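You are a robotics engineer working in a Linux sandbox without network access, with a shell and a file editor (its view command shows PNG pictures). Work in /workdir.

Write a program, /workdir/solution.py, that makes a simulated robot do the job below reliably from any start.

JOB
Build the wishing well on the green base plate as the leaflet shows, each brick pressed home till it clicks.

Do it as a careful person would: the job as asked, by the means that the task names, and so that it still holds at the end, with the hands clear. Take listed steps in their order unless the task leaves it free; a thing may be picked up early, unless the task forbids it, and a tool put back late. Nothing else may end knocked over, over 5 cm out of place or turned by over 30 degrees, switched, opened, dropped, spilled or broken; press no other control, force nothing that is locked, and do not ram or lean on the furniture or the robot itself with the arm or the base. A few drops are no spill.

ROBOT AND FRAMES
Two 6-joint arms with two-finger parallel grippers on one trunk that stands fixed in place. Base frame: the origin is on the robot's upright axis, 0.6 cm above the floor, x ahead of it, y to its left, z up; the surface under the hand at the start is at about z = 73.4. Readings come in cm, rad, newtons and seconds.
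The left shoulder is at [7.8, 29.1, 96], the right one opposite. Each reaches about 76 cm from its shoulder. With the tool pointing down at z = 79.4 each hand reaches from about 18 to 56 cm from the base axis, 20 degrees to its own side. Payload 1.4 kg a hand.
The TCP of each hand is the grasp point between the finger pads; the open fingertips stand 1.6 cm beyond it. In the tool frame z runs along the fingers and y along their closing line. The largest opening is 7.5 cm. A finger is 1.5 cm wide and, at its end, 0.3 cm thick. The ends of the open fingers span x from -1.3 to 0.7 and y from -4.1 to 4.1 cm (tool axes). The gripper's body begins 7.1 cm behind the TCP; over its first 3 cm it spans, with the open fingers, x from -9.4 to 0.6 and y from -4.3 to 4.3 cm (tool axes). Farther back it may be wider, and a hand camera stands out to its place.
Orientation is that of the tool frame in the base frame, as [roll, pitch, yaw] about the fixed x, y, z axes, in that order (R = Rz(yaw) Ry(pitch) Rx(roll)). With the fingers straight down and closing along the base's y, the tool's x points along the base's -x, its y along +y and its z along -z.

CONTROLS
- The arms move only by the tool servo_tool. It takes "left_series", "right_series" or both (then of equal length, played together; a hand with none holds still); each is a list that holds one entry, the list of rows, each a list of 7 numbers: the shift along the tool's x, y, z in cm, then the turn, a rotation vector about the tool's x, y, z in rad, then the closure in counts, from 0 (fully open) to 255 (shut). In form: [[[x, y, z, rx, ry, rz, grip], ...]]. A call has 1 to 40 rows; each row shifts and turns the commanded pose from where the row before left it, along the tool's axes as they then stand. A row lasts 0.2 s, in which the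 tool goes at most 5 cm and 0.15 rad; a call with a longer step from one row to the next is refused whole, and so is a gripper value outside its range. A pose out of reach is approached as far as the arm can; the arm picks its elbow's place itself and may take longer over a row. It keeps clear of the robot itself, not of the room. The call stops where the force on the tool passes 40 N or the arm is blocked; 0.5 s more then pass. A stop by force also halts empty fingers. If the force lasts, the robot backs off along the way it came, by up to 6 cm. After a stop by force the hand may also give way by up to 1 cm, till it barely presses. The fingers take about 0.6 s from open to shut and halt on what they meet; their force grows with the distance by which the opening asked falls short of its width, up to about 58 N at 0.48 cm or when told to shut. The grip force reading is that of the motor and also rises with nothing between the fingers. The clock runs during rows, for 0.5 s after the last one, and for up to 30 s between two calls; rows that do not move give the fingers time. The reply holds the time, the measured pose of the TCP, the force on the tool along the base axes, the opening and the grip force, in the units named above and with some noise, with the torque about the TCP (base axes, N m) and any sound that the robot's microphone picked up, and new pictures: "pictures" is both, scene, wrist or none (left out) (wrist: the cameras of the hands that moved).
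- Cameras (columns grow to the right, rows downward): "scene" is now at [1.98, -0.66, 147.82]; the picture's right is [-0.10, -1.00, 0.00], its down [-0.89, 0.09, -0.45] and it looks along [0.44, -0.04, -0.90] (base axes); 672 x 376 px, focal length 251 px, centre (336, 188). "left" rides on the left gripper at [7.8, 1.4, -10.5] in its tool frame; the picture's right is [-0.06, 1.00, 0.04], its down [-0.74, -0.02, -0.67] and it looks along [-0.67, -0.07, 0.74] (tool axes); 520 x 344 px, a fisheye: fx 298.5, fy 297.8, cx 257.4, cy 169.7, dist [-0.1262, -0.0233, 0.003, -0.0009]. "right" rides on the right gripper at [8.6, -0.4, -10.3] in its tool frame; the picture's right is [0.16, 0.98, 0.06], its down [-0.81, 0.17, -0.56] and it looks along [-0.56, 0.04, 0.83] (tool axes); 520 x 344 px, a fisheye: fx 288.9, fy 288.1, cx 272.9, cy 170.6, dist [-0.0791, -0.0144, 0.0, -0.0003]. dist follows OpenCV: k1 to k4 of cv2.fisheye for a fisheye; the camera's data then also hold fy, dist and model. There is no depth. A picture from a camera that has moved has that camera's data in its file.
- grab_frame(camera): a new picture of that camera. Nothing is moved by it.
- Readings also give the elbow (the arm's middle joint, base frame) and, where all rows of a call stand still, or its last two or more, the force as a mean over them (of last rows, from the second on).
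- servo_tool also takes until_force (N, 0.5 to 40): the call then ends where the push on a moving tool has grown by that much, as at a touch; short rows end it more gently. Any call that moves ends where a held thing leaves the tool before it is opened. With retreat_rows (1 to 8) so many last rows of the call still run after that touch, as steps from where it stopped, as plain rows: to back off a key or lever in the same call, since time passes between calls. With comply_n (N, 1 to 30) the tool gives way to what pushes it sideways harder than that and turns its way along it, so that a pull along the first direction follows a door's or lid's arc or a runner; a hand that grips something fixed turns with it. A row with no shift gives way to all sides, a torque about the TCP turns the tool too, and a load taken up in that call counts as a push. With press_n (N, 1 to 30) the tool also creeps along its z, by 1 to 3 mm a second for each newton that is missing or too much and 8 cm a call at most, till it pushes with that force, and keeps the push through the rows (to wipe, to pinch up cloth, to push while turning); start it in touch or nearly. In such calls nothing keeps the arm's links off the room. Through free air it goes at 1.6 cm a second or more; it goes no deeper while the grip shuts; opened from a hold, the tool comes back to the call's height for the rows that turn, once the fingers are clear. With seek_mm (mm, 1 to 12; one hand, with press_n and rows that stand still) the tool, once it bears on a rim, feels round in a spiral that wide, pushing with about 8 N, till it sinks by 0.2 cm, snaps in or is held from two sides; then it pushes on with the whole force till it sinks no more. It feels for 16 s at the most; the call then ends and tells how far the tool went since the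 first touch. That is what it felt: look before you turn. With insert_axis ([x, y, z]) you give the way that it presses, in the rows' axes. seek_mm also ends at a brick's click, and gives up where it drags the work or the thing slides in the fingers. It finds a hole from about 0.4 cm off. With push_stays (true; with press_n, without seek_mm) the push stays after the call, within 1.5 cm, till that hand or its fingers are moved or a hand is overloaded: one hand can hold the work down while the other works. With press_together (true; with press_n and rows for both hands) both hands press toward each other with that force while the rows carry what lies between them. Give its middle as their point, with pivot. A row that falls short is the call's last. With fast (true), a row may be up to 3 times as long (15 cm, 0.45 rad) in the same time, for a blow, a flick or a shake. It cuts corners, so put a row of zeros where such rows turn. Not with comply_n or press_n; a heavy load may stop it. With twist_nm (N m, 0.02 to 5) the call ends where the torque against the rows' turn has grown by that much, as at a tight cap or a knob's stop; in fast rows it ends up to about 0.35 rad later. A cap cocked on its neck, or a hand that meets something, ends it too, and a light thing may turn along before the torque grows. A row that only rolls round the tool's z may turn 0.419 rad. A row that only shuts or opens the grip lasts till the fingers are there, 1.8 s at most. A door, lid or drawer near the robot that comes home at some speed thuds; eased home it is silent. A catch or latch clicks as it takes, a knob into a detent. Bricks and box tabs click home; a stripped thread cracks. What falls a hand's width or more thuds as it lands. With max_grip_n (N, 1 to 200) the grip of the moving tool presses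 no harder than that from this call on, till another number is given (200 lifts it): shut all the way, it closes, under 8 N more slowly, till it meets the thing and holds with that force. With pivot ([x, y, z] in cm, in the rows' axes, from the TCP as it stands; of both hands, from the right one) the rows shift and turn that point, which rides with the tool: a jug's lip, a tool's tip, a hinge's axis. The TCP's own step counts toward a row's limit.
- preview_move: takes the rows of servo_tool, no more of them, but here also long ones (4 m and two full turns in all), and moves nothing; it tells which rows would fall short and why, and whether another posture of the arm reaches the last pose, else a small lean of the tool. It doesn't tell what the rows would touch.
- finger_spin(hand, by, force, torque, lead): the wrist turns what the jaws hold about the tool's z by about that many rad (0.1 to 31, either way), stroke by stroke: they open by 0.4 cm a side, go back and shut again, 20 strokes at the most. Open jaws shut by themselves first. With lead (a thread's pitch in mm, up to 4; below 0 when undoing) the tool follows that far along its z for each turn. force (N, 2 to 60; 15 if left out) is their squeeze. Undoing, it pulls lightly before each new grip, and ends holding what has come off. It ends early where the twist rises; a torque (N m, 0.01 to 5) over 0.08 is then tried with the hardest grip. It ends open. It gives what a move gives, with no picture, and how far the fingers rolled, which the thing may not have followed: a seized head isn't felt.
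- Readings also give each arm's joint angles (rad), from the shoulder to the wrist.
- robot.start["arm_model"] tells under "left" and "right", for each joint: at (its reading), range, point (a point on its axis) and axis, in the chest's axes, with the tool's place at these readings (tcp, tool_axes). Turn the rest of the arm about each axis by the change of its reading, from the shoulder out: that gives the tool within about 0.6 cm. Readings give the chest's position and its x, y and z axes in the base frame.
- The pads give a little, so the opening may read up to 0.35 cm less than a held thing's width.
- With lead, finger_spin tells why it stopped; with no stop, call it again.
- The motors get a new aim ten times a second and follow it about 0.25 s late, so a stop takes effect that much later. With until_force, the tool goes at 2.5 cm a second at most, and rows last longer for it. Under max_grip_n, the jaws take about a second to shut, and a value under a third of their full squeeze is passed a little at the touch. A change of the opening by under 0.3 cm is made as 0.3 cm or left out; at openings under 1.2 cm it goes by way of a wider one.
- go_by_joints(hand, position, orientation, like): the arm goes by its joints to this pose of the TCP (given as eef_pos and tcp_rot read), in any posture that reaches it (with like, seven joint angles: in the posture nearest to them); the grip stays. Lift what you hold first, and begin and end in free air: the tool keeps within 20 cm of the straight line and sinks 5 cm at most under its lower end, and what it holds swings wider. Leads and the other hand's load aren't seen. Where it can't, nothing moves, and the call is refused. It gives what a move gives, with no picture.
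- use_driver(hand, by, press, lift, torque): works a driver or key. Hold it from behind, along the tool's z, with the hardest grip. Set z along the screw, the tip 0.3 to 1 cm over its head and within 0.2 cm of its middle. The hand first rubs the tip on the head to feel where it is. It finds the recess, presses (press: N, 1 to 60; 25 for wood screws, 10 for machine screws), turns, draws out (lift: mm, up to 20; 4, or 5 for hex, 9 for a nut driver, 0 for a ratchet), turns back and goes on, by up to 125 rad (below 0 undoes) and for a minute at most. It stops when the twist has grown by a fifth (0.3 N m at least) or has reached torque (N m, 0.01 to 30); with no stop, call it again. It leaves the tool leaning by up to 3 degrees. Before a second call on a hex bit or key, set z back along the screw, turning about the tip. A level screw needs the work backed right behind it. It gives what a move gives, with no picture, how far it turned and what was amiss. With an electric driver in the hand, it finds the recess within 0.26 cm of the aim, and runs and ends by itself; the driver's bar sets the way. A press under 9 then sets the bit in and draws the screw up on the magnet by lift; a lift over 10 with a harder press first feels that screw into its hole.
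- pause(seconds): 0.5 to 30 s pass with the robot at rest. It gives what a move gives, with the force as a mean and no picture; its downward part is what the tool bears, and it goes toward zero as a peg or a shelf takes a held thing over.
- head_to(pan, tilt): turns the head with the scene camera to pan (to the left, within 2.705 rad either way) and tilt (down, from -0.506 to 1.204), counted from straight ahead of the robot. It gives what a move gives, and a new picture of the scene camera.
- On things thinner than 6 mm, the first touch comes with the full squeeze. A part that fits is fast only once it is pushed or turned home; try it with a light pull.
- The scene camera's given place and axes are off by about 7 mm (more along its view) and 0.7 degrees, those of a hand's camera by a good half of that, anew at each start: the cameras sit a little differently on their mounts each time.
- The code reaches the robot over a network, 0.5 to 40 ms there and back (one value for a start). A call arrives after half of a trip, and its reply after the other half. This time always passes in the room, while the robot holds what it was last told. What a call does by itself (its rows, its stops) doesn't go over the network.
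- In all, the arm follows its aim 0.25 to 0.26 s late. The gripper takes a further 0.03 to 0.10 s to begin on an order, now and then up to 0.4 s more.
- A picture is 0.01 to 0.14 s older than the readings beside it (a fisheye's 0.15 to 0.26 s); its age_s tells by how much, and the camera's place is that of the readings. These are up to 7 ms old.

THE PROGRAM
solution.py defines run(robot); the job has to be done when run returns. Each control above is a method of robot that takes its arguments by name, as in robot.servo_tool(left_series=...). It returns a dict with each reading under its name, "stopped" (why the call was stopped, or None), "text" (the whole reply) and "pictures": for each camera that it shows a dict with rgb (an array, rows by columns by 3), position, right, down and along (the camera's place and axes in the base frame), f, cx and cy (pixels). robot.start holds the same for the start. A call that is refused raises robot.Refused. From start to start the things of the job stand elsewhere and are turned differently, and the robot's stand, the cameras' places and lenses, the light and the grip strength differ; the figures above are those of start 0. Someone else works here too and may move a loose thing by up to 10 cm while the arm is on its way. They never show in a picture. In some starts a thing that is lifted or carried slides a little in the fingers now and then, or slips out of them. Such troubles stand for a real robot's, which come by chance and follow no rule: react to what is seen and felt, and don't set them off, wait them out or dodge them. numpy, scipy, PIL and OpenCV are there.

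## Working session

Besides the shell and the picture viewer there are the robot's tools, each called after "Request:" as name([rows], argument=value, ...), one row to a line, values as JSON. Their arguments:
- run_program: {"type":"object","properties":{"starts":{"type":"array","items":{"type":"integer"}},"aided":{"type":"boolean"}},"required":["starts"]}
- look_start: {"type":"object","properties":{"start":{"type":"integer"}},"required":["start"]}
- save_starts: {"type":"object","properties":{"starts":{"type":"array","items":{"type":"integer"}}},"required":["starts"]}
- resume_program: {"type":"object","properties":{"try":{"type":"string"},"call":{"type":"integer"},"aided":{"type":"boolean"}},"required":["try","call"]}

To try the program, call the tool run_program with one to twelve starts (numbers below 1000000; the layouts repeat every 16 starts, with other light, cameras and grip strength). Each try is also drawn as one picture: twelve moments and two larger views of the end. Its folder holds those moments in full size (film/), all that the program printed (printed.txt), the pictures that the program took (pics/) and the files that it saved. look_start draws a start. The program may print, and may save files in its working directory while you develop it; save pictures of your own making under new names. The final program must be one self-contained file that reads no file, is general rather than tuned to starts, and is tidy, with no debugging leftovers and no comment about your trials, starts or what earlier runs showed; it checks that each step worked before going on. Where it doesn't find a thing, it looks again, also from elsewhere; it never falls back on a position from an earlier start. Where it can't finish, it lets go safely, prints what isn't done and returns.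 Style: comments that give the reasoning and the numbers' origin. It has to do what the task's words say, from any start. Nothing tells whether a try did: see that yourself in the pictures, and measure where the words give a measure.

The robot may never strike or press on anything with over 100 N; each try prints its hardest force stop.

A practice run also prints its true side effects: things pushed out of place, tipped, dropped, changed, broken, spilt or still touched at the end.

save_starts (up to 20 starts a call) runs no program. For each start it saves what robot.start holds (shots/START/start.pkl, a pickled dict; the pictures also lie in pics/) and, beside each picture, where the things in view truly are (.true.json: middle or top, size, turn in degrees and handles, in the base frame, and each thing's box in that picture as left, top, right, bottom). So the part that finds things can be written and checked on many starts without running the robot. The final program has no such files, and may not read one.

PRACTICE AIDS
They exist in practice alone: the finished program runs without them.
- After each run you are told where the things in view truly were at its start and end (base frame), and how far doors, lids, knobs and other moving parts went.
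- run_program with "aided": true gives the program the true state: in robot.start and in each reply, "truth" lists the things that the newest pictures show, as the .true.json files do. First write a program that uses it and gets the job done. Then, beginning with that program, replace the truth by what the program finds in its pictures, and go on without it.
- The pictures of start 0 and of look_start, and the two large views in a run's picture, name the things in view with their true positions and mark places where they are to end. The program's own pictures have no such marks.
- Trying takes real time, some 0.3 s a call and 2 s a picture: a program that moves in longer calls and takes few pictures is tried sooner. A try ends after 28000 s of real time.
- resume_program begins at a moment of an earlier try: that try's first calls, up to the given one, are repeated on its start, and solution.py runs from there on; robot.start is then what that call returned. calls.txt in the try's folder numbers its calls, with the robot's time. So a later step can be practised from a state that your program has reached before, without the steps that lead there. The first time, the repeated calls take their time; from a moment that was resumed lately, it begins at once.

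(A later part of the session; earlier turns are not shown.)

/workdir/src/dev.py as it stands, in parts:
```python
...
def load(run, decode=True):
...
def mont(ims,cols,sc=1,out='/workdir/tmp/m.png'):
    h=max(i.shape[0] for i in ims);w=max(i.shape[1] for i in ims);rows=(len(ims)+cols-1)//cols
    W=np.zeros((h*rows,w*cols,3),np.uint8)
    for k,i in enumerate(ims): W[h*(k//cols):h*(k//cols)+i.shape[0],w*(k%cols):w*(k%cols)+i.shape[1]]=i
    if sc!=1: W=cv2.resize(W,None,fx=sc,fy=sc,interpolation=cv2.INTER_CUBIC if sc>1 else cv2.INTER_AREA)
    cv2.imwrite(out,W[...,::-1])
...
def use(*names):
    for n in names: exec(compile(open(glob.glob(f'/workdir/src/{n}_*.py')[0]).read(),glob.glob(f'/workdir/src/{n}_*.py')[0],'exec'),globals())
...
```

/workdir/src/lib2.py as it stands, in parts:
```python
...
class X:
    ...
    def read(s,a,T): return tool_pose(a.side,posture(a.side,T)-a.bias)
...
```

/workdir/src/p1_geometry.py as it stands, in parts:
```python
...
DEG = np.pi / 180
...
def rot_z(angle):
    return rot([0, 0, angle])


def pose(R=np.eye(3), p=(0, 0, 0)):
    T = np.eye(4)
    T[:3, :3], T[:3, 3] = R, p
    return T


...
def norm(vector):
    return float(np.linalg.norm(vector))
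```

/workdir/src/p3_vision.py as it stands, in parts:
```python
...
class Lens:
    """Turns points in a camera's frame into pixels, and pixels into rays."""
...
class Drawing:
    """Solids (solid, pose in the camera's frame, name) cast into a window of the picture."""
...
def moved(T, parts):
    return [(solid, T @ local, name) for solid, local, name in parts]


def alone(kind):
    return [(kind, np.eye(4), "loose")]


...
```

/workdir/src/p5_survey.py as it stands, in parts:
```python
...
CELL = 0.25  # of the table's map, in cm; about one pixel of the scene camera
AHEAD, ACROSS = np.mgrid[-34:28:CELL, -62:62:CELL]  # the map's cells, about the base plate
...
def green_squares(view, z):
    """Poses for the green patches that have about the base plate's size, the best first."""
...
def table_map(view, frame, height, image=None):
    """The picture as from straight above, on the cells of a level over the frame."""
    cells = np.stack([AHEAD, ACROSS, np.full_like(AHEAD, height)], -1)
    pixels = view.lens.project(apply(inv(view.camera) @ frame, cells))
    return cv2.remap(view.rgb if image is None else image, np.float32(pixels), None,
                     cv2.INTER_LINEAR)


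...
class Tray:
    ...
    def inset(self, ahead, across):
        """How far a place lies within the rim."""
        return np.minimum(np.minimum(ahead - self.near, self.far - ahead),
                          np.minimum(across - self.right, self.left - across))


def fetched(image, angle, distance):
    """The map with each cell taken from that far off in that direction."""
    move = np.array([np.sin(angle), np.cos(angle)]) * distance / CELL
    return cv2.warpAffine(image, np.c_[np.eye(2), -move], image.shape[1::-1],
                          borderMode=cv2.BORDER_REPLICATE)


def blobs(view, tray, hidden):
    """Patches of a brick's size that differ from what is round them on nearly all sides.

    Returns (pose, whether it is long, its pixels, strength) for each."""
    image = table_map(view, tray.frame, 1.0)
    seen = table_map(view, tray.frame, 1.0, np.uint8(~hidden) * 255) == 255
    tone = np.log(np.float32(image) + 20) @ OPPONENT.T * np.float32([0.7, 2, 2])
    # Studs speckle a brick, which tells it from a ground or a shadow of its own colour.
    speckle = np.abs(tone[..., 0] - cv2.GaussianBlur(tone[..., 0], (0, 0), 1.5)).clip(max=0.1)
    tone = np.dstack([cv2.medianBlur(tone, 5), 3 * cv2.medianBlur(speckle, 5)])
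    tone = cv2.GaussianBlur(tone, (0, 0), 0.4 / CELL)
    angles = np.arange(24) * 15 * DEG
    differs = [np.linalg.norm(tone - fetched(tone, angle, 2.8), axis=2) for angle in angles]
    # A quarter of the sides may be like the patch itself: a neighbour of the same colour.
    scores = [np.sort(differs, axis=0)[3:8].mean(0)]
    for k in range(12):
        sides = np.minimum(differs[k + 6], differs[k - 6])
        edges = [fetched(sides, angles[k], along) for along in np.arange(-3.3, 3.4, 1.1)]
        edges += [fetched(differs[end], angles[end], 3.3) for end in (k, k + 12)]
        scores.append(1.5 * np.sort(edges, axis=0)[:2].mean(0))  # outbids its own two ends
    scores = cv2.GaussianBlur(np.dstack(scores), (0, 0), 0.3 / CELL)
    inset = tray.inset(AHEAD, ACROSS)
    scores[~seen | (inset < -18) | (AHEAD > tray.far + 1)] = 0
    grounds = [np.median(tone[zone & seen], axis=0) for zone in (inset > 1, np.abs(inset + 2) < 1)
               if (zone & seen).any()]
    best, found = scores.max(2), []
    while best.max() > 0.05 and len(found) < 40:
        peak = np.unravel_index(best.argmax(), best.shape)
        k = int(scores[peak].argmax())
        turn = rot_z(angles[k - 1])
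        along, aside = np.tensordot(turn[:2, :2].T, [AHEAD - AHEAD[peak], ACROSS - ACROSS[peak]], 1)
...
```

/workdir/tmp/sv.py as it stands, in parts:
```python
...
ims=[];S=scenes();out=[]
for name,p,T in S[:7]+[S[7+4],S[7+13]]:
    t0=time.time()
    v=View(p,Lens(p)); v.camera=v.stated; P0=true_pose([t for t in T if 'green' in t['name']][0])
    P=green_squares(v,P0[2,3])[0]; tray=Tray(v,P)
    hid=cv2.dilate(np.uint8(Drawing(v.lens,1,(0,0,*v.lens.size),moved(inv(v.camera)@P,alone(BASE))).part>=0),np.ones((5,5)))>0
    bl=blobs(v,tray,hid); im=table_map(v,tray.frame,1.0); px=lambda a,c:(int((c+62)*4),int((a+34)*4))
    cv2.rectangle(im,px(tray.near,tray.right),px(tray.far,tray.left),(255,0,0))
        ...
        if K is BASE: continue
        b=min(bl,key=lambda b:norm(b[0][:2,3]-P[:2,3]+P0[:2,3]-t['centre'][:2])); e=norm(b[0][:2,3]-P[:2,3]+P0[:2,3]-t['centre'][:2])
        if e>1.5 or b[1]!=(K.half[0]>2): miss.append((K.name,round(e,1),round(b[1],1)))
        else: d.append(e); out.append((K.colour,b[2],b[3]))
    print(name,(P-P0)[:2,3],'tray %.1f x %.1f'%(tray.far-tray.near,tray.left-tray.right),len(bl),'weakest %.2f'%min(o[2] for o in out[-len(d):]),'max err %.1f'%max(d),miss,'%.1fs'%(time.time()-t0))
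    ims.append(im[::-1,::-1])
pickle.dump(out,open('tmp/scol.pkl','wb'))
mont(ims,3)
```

View /workdir/tmp/m.png

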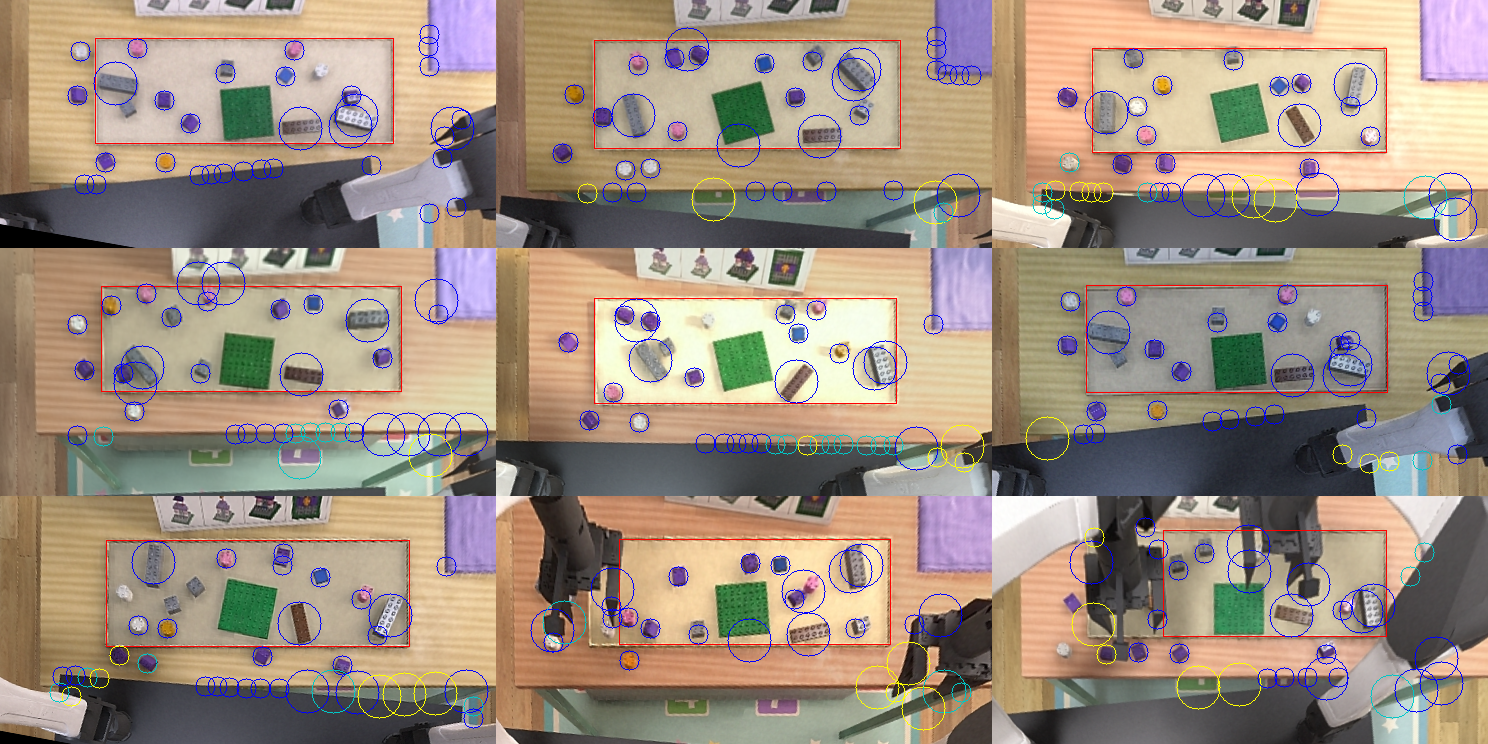

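```bash
cd /workdir && export OMP_NUM_THREADS=1 && python - <<'E'
s=open('src/p5_survey.py').read()
a=s.index('    angles = np.arange(24)'); b=s.index('    inset = tray.inset(AHEAD, ACROSS)\n    scores[')
s=s[:a]+'''    angles = np.arange(12) * 15 * DEG
    ridges = [ridge(tone, angle) for angle in angles]
    # A quarter of the directions may fail, for a neighbour of the same colour.
    scores = [np.sort(ridges, axis=0)[2:6].mean(0)]
    for k, angle in enumerate(angles):
        along = [fetched(ridges[k - 6], angle, place) for place in np.arange(-4, 4.1)]
        scores.append(1.3 * np.min(along, axis=0))  # a long brick outbids its own two ends
    scores = cv2.GaussianBlur(np.sqrt(np.dstack(scores)), (0, 0), 0.5 / CELL) ** 2
'''+s[b:]
s=s.replace('''def blobs(''','''def ridge(tone, angle):
    """How far each cell is from any blend of the two that lie just beyond a brick's sides."""
    first, second = (fetched(tone, angle, way * 2.9) for way in (-1, 1))
    span, here = second - first, tone - first
    share = ((span * here).sum(2) / ((span * span).sum(2) + 1e-6)).clip(0, 1)
    return np.linalg.norm(here - share[..., None] * span, axis=2)


def blobs(''')
s=s.replace("(AHEAD > tray.far + 1)] = 0","(AHEAD > tray.far + 1)] = 0")
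open('src/p5_survey.py','w').write(s)
E
python tmp/sv.py
```

```text
start19 [-0.44  0.15] tray 26.3 x 74.6 35 weakest 0.28 max err 0.7 [('white round brick', 1.6, 0)] 0.7s
start22 [0.92 1.53] tray 27.1 x 76.6 33 weakest 0.35 max err 1.4 [] 0.7s
start27 [-1.01  1.96] tray 25.9 x 73.6 36 weakest 0.17 max err 1.2 [] 0.7s
start30 [0.32 0.29] tray 26.2 x 74.9 36 weakest 0.35 max err 1.4 [('grey 2x6 brick', 4.9, 0), ('purple slope', 1.7, 0)] 0.7s
_start0 [-0.35  1.68] tray 26.4 x 75.5 36 weakest 0.20 max err 1.3 [('white round brick', 6.8, 1)] 0.6s
_start3 [ 0.09 -0.06] tray 26.6 x 75.5 38 weakest 0.29 max err 1.3 [] 0.6s
_start8 [ 0.23 -0.14] tray 26.5 x 75.8 38 weakest 0.07 max err 1.0 [] 0.7s
4 [ 1.39 -0.68] tray 26.4 x 67.6 26 weakest 0.25 max err 1.4 [('grey 2x6 brick', 9.3, 1), ('grey 2x2 brick', 2.0, 0), ('purple slope', 9.1, 1)] 0.6s
13 [1.84 0.63] tray 26.6 x 55.6 31 weakest 0.05 max err 1.3 [('blue tile', 9.7, 0), ('grey 2x6 brick', 13.1, 0), ('grey 2x2 brick', 1.5, 0), ('white round brick', 2.9, 1), ('white round brick', 11.0, 0), ('pink round brick', 10.5, 0), ('purple slope', 15.9, 0)] 0.7s
```

View /workdir/tmp/m.png

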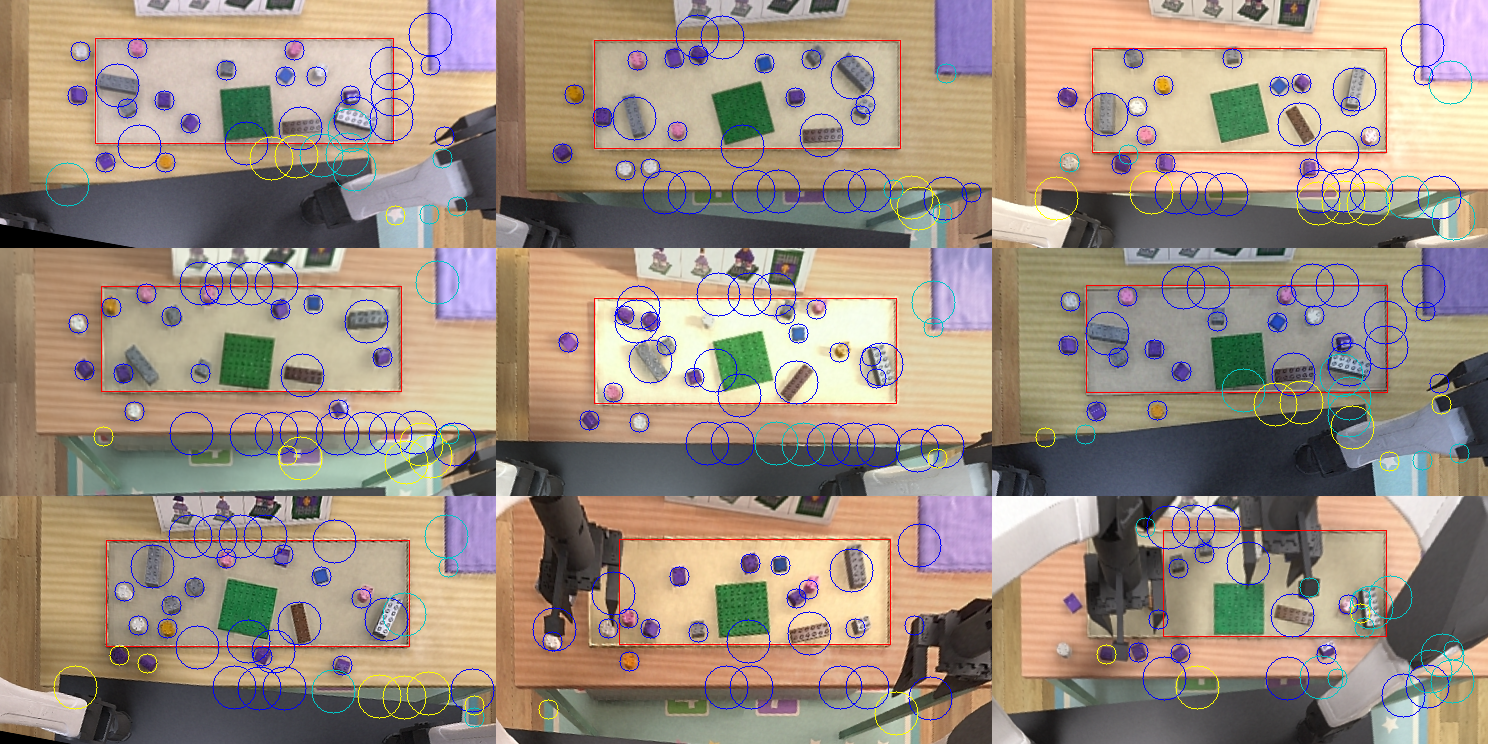

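```bash
cd /workdir && export OMP_NUM_THREADS=1 && python - <<'E'
s=open('src/p5_survey.py').read()
a=s.index('def ridge(')
s=s[:a]+'''def off_blend(tone, first, second):
    """How far a tone is from any blend of two others."""
    span, here = second - first, tone - first
    share = ((span * here).sum(-1) / ((span * span).sum(-1) + 1e-6)).clip(0, 1)
    return np.linalg.norm(here - share[..., None] * span, axis=-1)


def ridge(tone, angle, reach):
    """How much each cell differs from both that lie at that reach; an edge gives nothing."""
    return off_blend(tone, fetched(tone, angle, reach), fetched(tone, angle, -reach))


def blobs(view, tray, hidden):
    """Patches of a brick's size that differ from what is round them on nearly all sides.

    Yields (pose, whether it is long, its pixels, strength) for each."""
    image = table_map(view, tray.frame, 1.0)
    seen = table_map(view, tray.frame, 1.0, np.uint8(~hidden) * 255) == 255
    inset = tray.inset(AHEAD, ACROSS)
    zones = [zone & seen for zone in (inset > 1, np.abs(inset + 2) < 1) if (zone & seen).any()]
    if not zones:
        return
    image[~seen] = np.median(image[zones[0]], axis=0)
    tone = np.log(np.float32(image) + 20) @ OPPONENT.T * np.float32([0.7, 2, 2])
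    # Studs speckle a brick, which tells it from a ground or a shadow of its own colour.
    speckle = np.abs(tone[..., 0] - cv2.GaussianBlur(tone[..., 0], (0, 0), 1.5)).clip(max=0.1)
    tone = np.dstack([cv2.medianBlur(tone, 5), 5 * cv2.medianBlur(speckle, 5)])
    tone = cv2.GaussianBlur(tone, (0, 0), 0.5 / CELL)
    foreign = off_blend(tone, np.median(tone[zones[0]], axis=0), np.median(tone[zones[-1]], axis=0))

    angles = np.arange(12) * 15 * DEG
    ridges = [np.minimum(ridge(tone, angle, 3.0), 1.5 * foreign) for angle in angles]
    # Some directions or stretches may fail, for a neighbour that lies close by.
    short, long = [np.sort(ridges, axis=0)[2:6].mean(0)], []
    for k, angle in enumerate(angles):
        sides = np.sort([fetched(ridges[k - 6], angle, along) for along in range(-4, 5)], axis=0)
        long.append(np.minimum(sides[:4].mean(0), 1.5 * ridge(tone, angle, 6.3)))
    for scores in (short, long):
        is_long = scores is long
        scores = np.array([cv2.GaussianBlur(np.sqrt(score), (0, 0), 0.6 / CELL) ** 2
                           for score in scores])
        best = scores.max(0) * (seen & (inset > -18) & (AHEAD < tray.far))
        for _ in range(10 if is_long else 40):
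            peak = np.unravel_index(best.argmax(), best.shape)
            if best[peak] < 0.05:
                break
            T = pose(rot_z(angles[scores[:, peak[0], peak[1]].argmax()]),
                     (AHEAD[peak], ACROSS[peak], 0))
            along, aside = np.tensordot(T[:2, :2].T, [AHEAD - T[0, 3], ACROSS - T[1, 3]], 1)
            away = np.hypot((np.abs(along) - 3.2 * is_long).clip(0), aside)
            # What doesn't lie on the colour of the tray or the table is hardly a brick.
            strange = np.percentile(foreign[(away > 2.8) & (away < 4)], 25)
            yield (tray.frame @ T, is_long, image[away < 1.6],
                   float(best[peak] / (1 + (strange / 0.3) ** 4)))
            best[away < 3.2 + is_long] = 0


'''
open('src/p5_survey.py','w').write(s)
s=open('tmp/sv.py').read()
s=s.replace("bl=blobs(v,tray,hid)","bl=list(blobs(v,tray,hid))").replace("b=min(bl,","b=min([b for b in bl if b[1]==(K.half[0]>2)],")
s=s.replace("S[:7]+[S[7+4],S[7+13]]","S").replace("    print(name,","    if len(name)>2: print(name,").replace("mont(ims,3)","mont(ims[1:7],3)")
s=s.replace("P=green_squares(v,P0[2,3])[0];","P=(green_squares(v,P0[2,3])+[P0])[0];")
open('tmp/sv.py','w').write(s)
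E
python tmp/sv.py; cat > tmp/col.py <<'E'
exec(open('src/dev.py').read()); use('p1','p2','p3')
def feat(p):
    t=np.log(np.float32(p)+12)@OPPONENT.T; c=np.hypot(t[:,1],t[:,2]); m=np.median(t,0); u=m[1:]/norm(m[1:]); k=t[:,1:]@u
    return np.r_[np.percentile(t[:,0],25),t[k>=np.percentile(k,60)][:,1:].mean(0)]
out=pickle.load(open('tmp/scol.pkl','rb'))
def show(F):
    for c,f in F.items():
        f=np.array(f); print(c,len(f),'L',np.percentile(f[:,0],[5,50,95]),'hue',np.percentile(np.degrees(np.arctan2(f[:,2],f[:,1])),[5,50,95]).round(),'chroma',np.percentile(np.hypot(f[:,1],f[:,2]),[5,50,95]))
F={}
for c,p,s in out: F.setdefault(c,[]).append(feat(p))
show(F); F={}
fits=pickle.load(open('tmp/fits.pkl','rb')); KK={k.name:k for _,k,_ in LEAFLET}
for run in sorted(glob.glob('runs/007_*')):
    L=load(run); lens={}
    for r,h,n,name,X,*_ in fits:
        if r!=run: continue
        p=L[n][3]['pictures'][h]; l=lens.setdefault(h,Lens(p)); m=ndimage.binary_erosion(Drawing(l,1,(0,0,*l.size),moved(X,alone(KK[name]))).part>=0,iterations=2)
        F.setdefault(KK[name].colour,[]).append(feat(p['rgb'][m]))
show(F)
E
python tmp/col.py
```

```text
start19 [-0.44  0.15] tray 26.3 x 74.6 50 weakest 0.28 max err 1.3 [] 0.9s
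start22 [0.92 1.53] tray 27.1 x 76.6 50 weakest 0.32 max err 1.1 [] 0.8s
start27 [-1.01  1.96] tray 25.9 x 73.6 50 weakest 0.27 max err 1.2 [] 0.8s
start30 [0.32 0.29] tray 26.2 x 74.9 50 weakest 0.35 max err 1.5 [('grey 2x6 brick', 2.3, 1), ('purple slope', 1.7, 0)] 0.8s
_start0 [-0.35  1.68] tray 26.4 x 75.5 50 weakest 0.23 max err 1.3 [('grey 2x6 brick', 1.5, 1), ('grey 2x2 brick', 7.5, 0), ('white round brick', 14.8, 0)] 0.8s
_start3 [ 0.09 -0.06] tray 26.6 x 75.5 50 weakest 0.28 max err 1.3 [] 0.8s
_start8 [ 0.23 -0.14] tray 26.5 x 75.8 50 weakest 0.22 max err 0.7 [] 0.8s
blue 21 L [7.59 7.97 8.39] hue [-122. -117. -112.] chroma [0.62 0.74 1.04]
grey 64 L [7.51 8.16 8.99] hue [-136.  -71.   87.] chroma [0.04 0.09 0.24]
white 35 L [8.04 9.15 9.43] hue [-169.   53.   78.] chroma [0.02 0.07 0.16]
pink 41 L [7.91 8.58 9.26] hue [-22.   5.  33.] chroma [0.19 0.34 0.46]
brown 20 L [7.32 7.83 8.15] hue [15. 53. 67.] chroma [0.11 0.27 0.52]
purple 106 L [7.27 7.86 8.35] hue [-73. -59. -42.] chroma [0.37 0.5  0.66]
yellow 3 L [7.53 8.07 8.26] hue [77. 82. 82.] chroma [1.23 1.7  1.84]
grey 16 L [7.25 8.07 8.4 ] hue [-145. -107.  -32.] chroma [0.05 0.08 0.11]
white 7 L [8.31 8.94 9.13] hue [ 50.  62. 157.] chroma [0.05 0.1  0.13]
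pink 8 L [7.63 8.44 8.73] hue [-9.  4. 19.] chroma [0.35 0.42 0.45]
purple 20 L [7.38 7.64 8.32] hue [-66. -58. -56.] chroma [0.49 0.6  0.68]
blue 4 L [7.87 7.99 8.12] hue [-125. -119. -112.] chroma [0.82 1.   1.05]
brown 4 L [6.98 7.08 7.21] hue [49. 57. 62.] chroma [0.42 0.52 0.52]
yellow 1 L [7.08 7.08 7.08] hue [84. 84. 84.] chroma [1.93 1.93 1.93]
```

View /workdir/tmp/m.png

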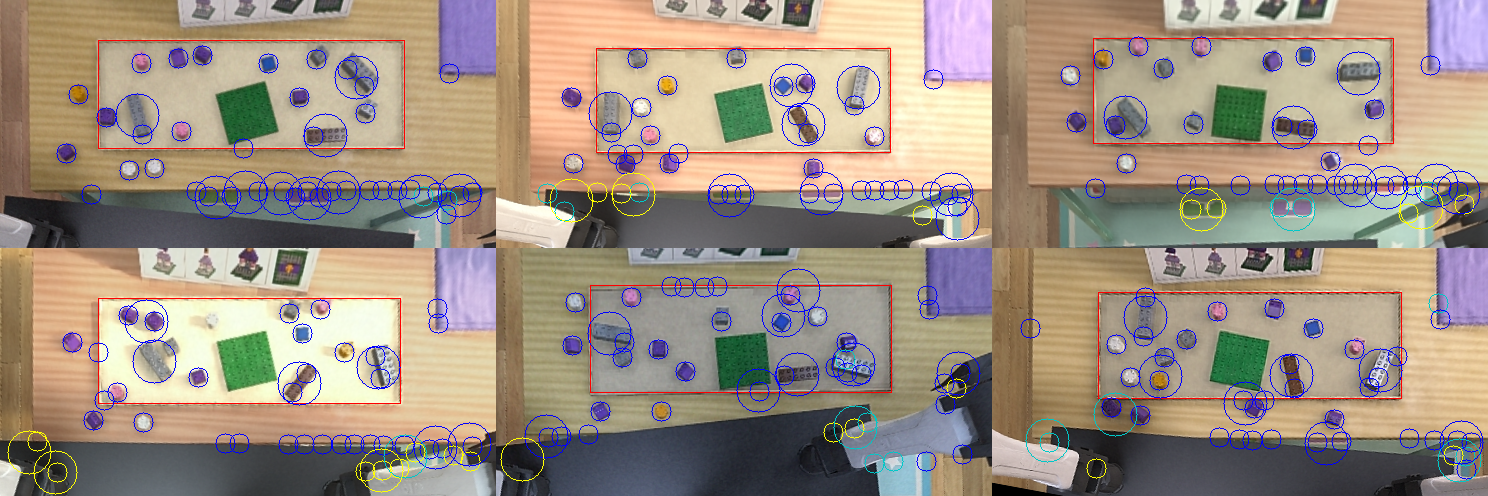

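```bash
cd /workdir && ls -la . src tmp runs && wc -l src/*.py && cat src/p1_geometry.py src/p2_shapes.py
```

```text
.:
total 40
drwxr-xr-x  8 agent agent 4096 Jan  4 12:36 .
drwxr-xr-x 22 root  root  4096 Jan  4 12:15 ..
drwxr-xr-x  2 agent agent 4096 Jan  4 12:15 pics
drwxr-xr-x 21 agent agent 4096 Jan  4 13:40 runs
drwxr-xr-x 18 agent agent 4096 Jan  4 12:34 shots
-rw-r--r--  1 agent agent 7923 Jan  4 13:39 solution.py
drwxr-xr-x  2 agent agent 4096 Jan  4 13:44 src
drwxr-xr-x  3 agent agent 4096 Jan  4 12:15 start0
drwxr-xr-x  2 agent agent 4096 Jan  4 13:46 tmp

runs:
total 84
drwxr-xr-x 21 agent agent 4096 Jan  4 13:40 .
drwxr-xr-x  8 agent agent 4096 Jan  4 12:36 ..
drwxr-xr-x  4 agent agent 4096 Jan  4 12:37 002_start8
drwxr-xr-x  4 agent agent 4096 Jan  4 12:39 003_start8
drwxr-xr-x  4 agent agent 4096 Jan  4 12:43 004_start8
drwxr-xr-x  4 agent agent 4096 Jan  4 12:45 005_start8
drwxr-xr-x  4 agent agent 4096 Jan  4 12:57 006_start8
drwxr-xr-x  4 agent agent 4096 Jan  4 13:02 007_start19
drwxr-xr-x  4 agent agent 4096 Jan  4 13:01 007_start22
drwxr-xr-x  4 agent agent 4096 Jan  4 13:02 007_start27
drwxr-xr-x  4 agent agent 4096 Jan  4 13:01 007_start30
drwxr-xr-x  4 agent agent 4096 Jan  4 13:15 008_start27
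drwxr-xr-x  4 agent agent 4096 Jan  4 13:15 008_start8
drwxr-xr-x  4 agent agent 4096 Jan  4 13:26 009_start0
drwxr-xr-x  4 agent agent 4096 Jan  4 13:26 009_start27
drwxr-xr-x  4 agent agent 4096 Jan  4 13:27 009_start8
drwxr-xr-x  4 agent agent 4096 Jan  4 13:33 010_start0
drwxr-xr-x  4 agent agent 4096 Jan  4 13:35 010_start27
drwxr-xr-x  4 agent agent 4096 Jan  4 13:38 010_start3
drwxr-xr-x  4 agent agent 4096 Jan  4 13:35 010_start8
drwxr-xr-x  4 agent agent 4096 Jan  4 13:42 011_start8

src:
total 84
drwxr-xr-x 2 agent agent  4096 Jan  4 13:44 .
drwxr-xr-x 8 agent agent  4096 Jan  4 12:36 ..
-rw-r--r-- 1 agent agent  4102 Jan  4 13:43 dev.py
-rw-r--r-- 1 agent agent  3523 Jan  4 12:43 lib0.py
-rw-r--r-- 1 agent agent  2240 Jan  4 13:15 lib1.py
-rw-r--r-- 1 agent agent  6077 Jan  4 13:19 lib2.py
-rw-r--r-- 1 agent agent  1702 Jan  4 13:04 p1_geometry.py
-rw-r--r-- 1 agent agent  8356 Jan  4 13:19 p2_shapes.py
-rw-r--r-- 1 agent agent 17212 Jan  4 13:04 p3_vision.py
-rw-r--r-- 1 agent agent  2480 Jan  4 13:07 p4_kinematics.py
-rw-r--r-- 1 agent agent  7797 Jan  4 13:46 p5_survey.py
-rw-r--r-- 1 agent agent   696 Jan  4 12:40 rec.py

tmp:
total 13488
drwxr-xr-x 2 agent agent    4096 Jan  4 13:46 .
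drwxr-xr-x 8 agent agent    4096 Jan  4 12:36 ..
-rw-r--r-- 1 agent agent     330 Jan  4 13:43 a.py
-rw-r--r-- 1 agent agent    2203 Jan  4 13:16 bias.pkl
-rw-r--r-- 1 agent agent     914 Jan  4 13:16 bias.py
-rw-r--r-- 1 agent agent    1756 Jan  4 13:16 br.py
-rw-r--r-- 1 agent agent    1529 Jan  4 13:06 cal.pkl
-rw-r--r-- 1 agent agent    1082 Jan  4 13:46 col.py
-rw-r--r-- 1 agent agent    1856 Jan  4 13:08 e1.py
-rw-r--r-- 1 agent agent     633 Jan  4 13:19 e2.py
-rw-r--r-- 1 agent agent    2283 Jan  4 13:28 e3.py
-rw-r--r-- 1 agent agent     805 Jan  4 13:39 e4.py
-rw-r--r-- 1 agent agent    2314 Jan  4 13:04 fing.py
-rw-r--r-- 1 agent agent    1141 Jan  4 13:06 fing2.py
-rw-r--r-- 1 agent agent   27510 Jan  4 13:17 fits.pkl
-rw-r--r-- 1 agent agent     652 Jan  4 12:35 list.py
-rw-r--r-- 1 agent agent 1159840 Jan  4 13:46 m.png
-rw-r--r-- 1 agent agent     499 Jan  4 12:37 mont.py
-rw-r--r-- 1 agent agent    1450 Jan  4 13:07 pl.py
-rw-r--r-- 1 agent agent   28405 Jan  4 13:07 plobs.pkl
-rw-r--r-- 1 agent agent    1121 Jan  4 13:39 reach.py
-rw-r--r-- 1 agent agent 3095970 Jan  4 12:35 sc0.png
-rw-r--r-- 1 agent agent 3173877 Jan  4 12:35 sc1.png
-rw-r--r-- 1 agent agent 3079558 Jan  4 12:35 sc2.png
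-rw-r--r-- 1 agent agent 2977164 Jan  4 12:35 sc3.png
-rw-r--r-- 1 agent agent  173857 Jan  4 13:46 scol.pkl
-rw-r--r-- 1 agent agent    1655 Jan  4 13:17 shape.py
-rw-r--r-- 1 agent agent     888 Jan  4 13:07 stiff.py
-rw-r--r-- 1 agent agent    1467 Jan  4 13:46 sv.py
   61 src/dev.py
   70 src/lib0.py
   40 src/lib1.py
   91 src/lib2.py
   80 src/p1_geometry.py
  166 src/p2_shapes.py
  329 src/p3_vision.py
   58 src/p4_kinematics.py
  154 src/p5_survey.py
   18 src/rec.py
 1067 total
import cv2
import numpy as np
from scipy import ndimage
from scipy.optimize import least_squares, linear_sum_assignment
from scipy.spatial.transform import Rotation

# --------------------------------------------------------------------------------------
# Poses (4 x 4 matrices; cm and rad)
# --------------------------------------------------------------------------------------

DEG = np.pi / 180
UP = np.array([0.0, 0.0, 1.0])
DOWN = np.diag([-1.0, 1.0, -1.0])  # the tool's axes with the fingers straight down


def rot(vector):
    return cv2.Rodrigues(np.asarray(vector, float))[0]


def rotvec(R):
    return Rotation.from_matrix(R).as_rotvec()


def rot_x(angle):
    return rot([angle, 0, 0])


def rot_y(angle):
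    return rot([0, angle, 0])


def rot_z(angle):
    return rot([0, 0, angle])


def pose(R=np.eye(3), p=(0, 0, 0)):
    T = np.eye(4)
    T[:3, :3], T[:3, 3] = R, p
    return T


def shift(x, y, z):
    return pose(p=(x, y, z))


def inv(T):
    return pose(T[:3, :3].T, -T[:3, :3].T @ T[:3, 3])


def apply(T, points):
    return np.asarray(points, float) @ T[:3, :3].T + T[:3, 3]


def nudge(step):
    """The pose made of a shift (first three numbers) and a rotation vector."""
    return pose(rot(step[3:]), step[:3])


def offset(A, B):
    """The step from A to B in A's axes, so that A @ nudge(step) is B."""
    D = inv(A) @ B
    return np.r_[D[:3, 3], rotvec(D[:3, :3])]


def yaw_of(T):
    return np.arctan2(T[1, 0] - T[0, 1], T[0, 0] + T[1, 1])


def tilt_of(T):
    return np.arccos(np.clip(T[2, 2], -1, 1))


def wrap(angle, period=2 * np.pi):
    return (angle + period / 2) % period - period / 2


def norm(vector):
    return float(np.linalg.norm(vector))


# --------------------------------------------------------------------------------------
# The bricks and the model of the leaflet
# --------------------------------------------------------------------------------------

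# The set is of the common double size: studs 1.6 cm apart, a brick three plates high.
PITCH, PLATE_H, BRICK_H = 1.6, 0.64, 1.92
STUD_R, BORE_R, STUD_H = 0.46, 0.28, 0.42
SEAM = 0.03  # each side stands back this far from the grid
SLOPE_LIP = 0.62  # the upright edge at a slope's low end


class Solid:
    """A convex body, given by planes n.x <= d, or an upright cylinder, with studs on top.

    A brick's frame lies in the middle of its underside, with z up and x along its length;
    a slope falls toward +x."""

    def __init__(self, planes, corners, radius=None, studs=None, height=0.0):
        self.planes = np.array(planes, np.float32)
        self.corners = np.array(corners, float)
        self.radius, self.studs, self.height = radius, studs, height

    def cast(self, eye, rays):
        """For rays (3 x n) from the eye: distance, face number and two shading values."""
        eye = eye.astype(np.float32)
        along = self.planes[:, :3] @ rays + np.float32(1e-9)
        reach = (self.planes[:, 3] - self.planes[:, :3] @ eye)[:, None] / along
        enter = np.where(along < 0, reach, -np.inf)
        face, near = enter.argmax(0), enter.max(0)
        far = np.where(along > 0, reach, np.inf).min(0)
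        shade = np.full((2, len(near)), np.nan, np.float32)  # NaN marks a flat face
        if self.radius:
            first, last = cross_circle(eye[:2, None], rays[:2], self.radius)
            side = first > near
            near, far = np.maximum(near, first), np.minimum(far, last)
            face[side] = 2
            shade[:, side] = (eye[:2, None] + near[side] * rays[:2, side]) / self.radius
        near[(near > far) | (near <= 0)] = np.inf
        if self.studs:
            self.cast_studs(eye, rays, near, face, shade)
        return near, face, shade

    def cast_studs(self, eye, rays, near, face, shade):
        """Adds the hollow studs: faces 8 (wall), 9 (rim), 10 (bore) and 11 (bore's floor)."""
        (x0, nx), (y0, ny) = self.studs
        fall = rays[2] - np.float32(1e-7)
        top, foot = (self.height + STUD_H - eye[2]) / fall, (self.height - eye[2]) / fall
        if nx * ny <= 4 and eye[2] < 0.4 * norm(eye):  # seen from the side: try each stud
            centres = [np.float32([[x0 + i * PITCH], [y0 + j * PITCH]])
                       for i in range(nx) for j in range(ny)]
        else:  # seen from above, a ray can only meet the stud that it passes nearest to
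            first = np.float32([[x0], [y0]])
            cell = np.rint((eye[:2, None] + (top + foot) / 2 * rays[:2] - first) / PITCH)
            centres = [first + PITCH * np.clip(cell, 0, np.float32([[nx - 1], [ny - 1]]))]
        for centre in centres:
            start = np.broadcast_to(eye[:2, None] - centre, rays[:2].shape)
            enter, leave = cross_circle(start, rays[:2], STUD_R)
            at = np.maximum(enter, np.minimum(top, foot))
            hit = np.flatnonzero((at < np.minimum(leave, np.maximum(top, foot))) & (at < near))
            spot = start[:, hit] + at[hit] * rays[:2, hit]
            radius = np.hypot(*spot) + 1e-6
            wall = enter[hit] > top[hit]
            bore = ~wall & (radius < BORE_R)
            back = cross_circle(start[:, hit], rays[:2, hit], BORE_R)[1]
            floor = bore & (back > foot[hit])
            # The rim is rounded off to both sides, so its shading turns with the radius.
            lean = np.where(wall, 1, (2 * radius - STUD_R - BORE_R) / (STUD_R - BORE_R))
            inside = (start[:, hit] + np.minimum(back, foot[hit]) * rays[:2, hit]) / BORE_R
            near[hit] = at[hit]
            face[hit] = 9 - wall + bore + floor.astype(int)
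            shade[:, hit] = np.where(bore, inside, spot / radius * lean)


def cross_circle(start, rays, radius):
    """Where rays in the plane enter and leave a circle about the origin."""
    a = rays[0] ** 2 + rays[1] ** 2 + np.float32(1e-9)
    middle = -(start[0] * rays[0] + start[1] * rays[1]) / a
    room = radius ** 2 - (start[0] * rays[1] - start[1] * rays[0]) ** 2 / a
    half = np.where(room > 0, np.sqrt(np.abs(room) / a), np.float32(-1e6))
    return middle - half, middle + half


def box_planes(x0, x1, y0, y1, z0, z1):
    return [(0, 0, 1, z1), (0, 0, -1, -z0), (1, 0, 0, x1), (-1, 0, 0, -x0),
            (0, 1, 0, y1), (0, -1, 0, -y0)]


def box_corners(x0, x1, y0, y1, z0, z1):
    return [(x, y, z) for x in (x0, x1) for y in (y0, y1) for z in (z0, z1)]


class Kind(Solid):
    """A kind of brick. It looks the same again after a turn by its period."""

    def __init__(self, name, colour, nx, ny, height, form="box"):
        self.name, self.colour, self.form = name, colour, form
        self.half = hx, hy = nx * PITCH / 2 - SEAM, ny * PITCH / 2 - SEAM
        self.period = 2 * np.pi if form == "slope" else np.pi / 2 if nx == ny else np.pi
        self.top = height + (0 if form == "tile" else STUD_H)
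        planes = box_planes(-hx, hx, -hy, hy, 0, height)
        studs = [((1 - nx) * PITCH / 2, nx), ((1 - ny) * PITCH / 2, ny)]
        if form == "slope":
            planes.append(((height - SLOPE_LIP) / hx, 0, 1, height))
            studs[0] = (-PITCH / 2, 1)
        super().__init__(planes[:2] if form == "round" else planes,
                         box_corners(-hx, hx, -hy, hy, 0, self.top),
                         hx if form == "round" else None,
                         None if form == "tile" else studs, height)


BASE = Kind("green base plate", "green", 8, 8, PLATE_H)
TILE = Kind("blue tile", "blue", 2, 2, PLATE_H, "tile")
LONG = Kind("grey 2x6 brick", "grey", 6, 2, BRICK_H)
GREY = Kind("grey 2x2 brick", "grey", 2, 2, BRICK_H)
WHITE = Kind("white round brick", "white", 2, 2, BRICK_H, "round")
PINK = Kind("pink round brick", "pink", 2, 2, BRICK_H, "round")
BEAM = Kind("brown 2x6 plate", "brown", 6, 2, PLATE_H)
PURPLE = Kind("purple 2x2 brick", "purple", 2, 2, BRICK_H)
SLOPE = Kind("purple slope", "purple", 2, 2, BRICK_H, "slope")
YELLOW = Kind("yellow round brick", "yellow", 2, 2, BRICK_H, "round")


def seat(x, y, plates, turn=0.0):
    """A brick's pose on the base plate: studs from its middle and height in plates."""
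    return pose(rot_z(turn), (x * PITCH, y * PITCH, plates * PLATE_H))


# Steps 2 to 10 of the leaflet, in its order (step 1 is the base plate itself).
LEAFLET = [
    (2, TILE, seat(0, 0, 1)),
    (3, LONG, seat(0, 2, 1)), (3, LONG, seat(0, -2, 1)),
    (4, GREY, seat(2, 0, 1)), (4, GREY, seat(-2, 0, 1)),
    (5, WHITE, seat(2, 0, 4)), (5, WHITE, seat(-2, 0, 4)),
    (6, PINK, seat(2, 0, 7)), (6, PINK, seat(-2, 0, 7)),
    (7, BEAM, seat(0, 0, 10)),
    (8, SLOPE, seat(2, 0, 11)), (8, PURPLE, seat(0, 0, 11)), (8, SLOPE, seat(-2, 0, 11, np.pi)),
    (9, SLOPE, seat(1, 0, 14)), (9, SLOPE, seat(-1, 0, 14, np.pi)),
    (10, YELLOW, seat(0, 0, 17)),
]

# A finger in the tool's frame, measured in pictures: its end, its straight edge toward the
# camera, the slanting edge at its back, and its thickness, which grows in two stretches
# (thickness carried on to the end, growth for each cm).
TIP_Z, FINGER_FRONT, FINGER_BACK, FINGER_SLANT = 1.6, 0.6, -0.7, 0.717
FINGER_TAPERS = ((0.258, 0.182), (-0.376, 0.416))


def finger_solid(side, thickness, growth):
    planes = [(0, 0, 1, TIP_Z), (0, 0, -1, 8), (1, 0, 0, FINGER_FRONT), (0, -side, 0, 0),
              (-1, 0, FINGER_SLANT, FINGER_SLANT * TIP_Z - FINGER_BACK),
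              (0, side, growth, thickness + growth * TIP_Z)]
    root = side * (thickness + growth * (8 + TIP_Z))
    return Solid(planes, box_corners(FINGER_BACK, FINGER_FRONT, 0, side * 0.3, TIP_Z, TIP_Z)
                 + box_corners(-8, FINGER_FRONT, 0, root, -8, -8))


FINGERS = [(side, finger_solid(side, *taper)) for side in (1, -1) for taper in FINGER_TAPERS]
# A box round the fingers' roots and their rails, which hide the rest of the picture.
PALM = Solid(box_planes(-9.4, 0.7, -7, 7, -8, -5.5), box_corners(-9.4, 0.7, -7, 7, -8, -5.5))


def finger_parts(opening):
    """The fingers as (solid, pose in the tool's frame, number shared by one finger)."""
    return [(solid, shift(0, side * opening / 2, 0), ("finger", side)) for side, solid in FINGERS]
```

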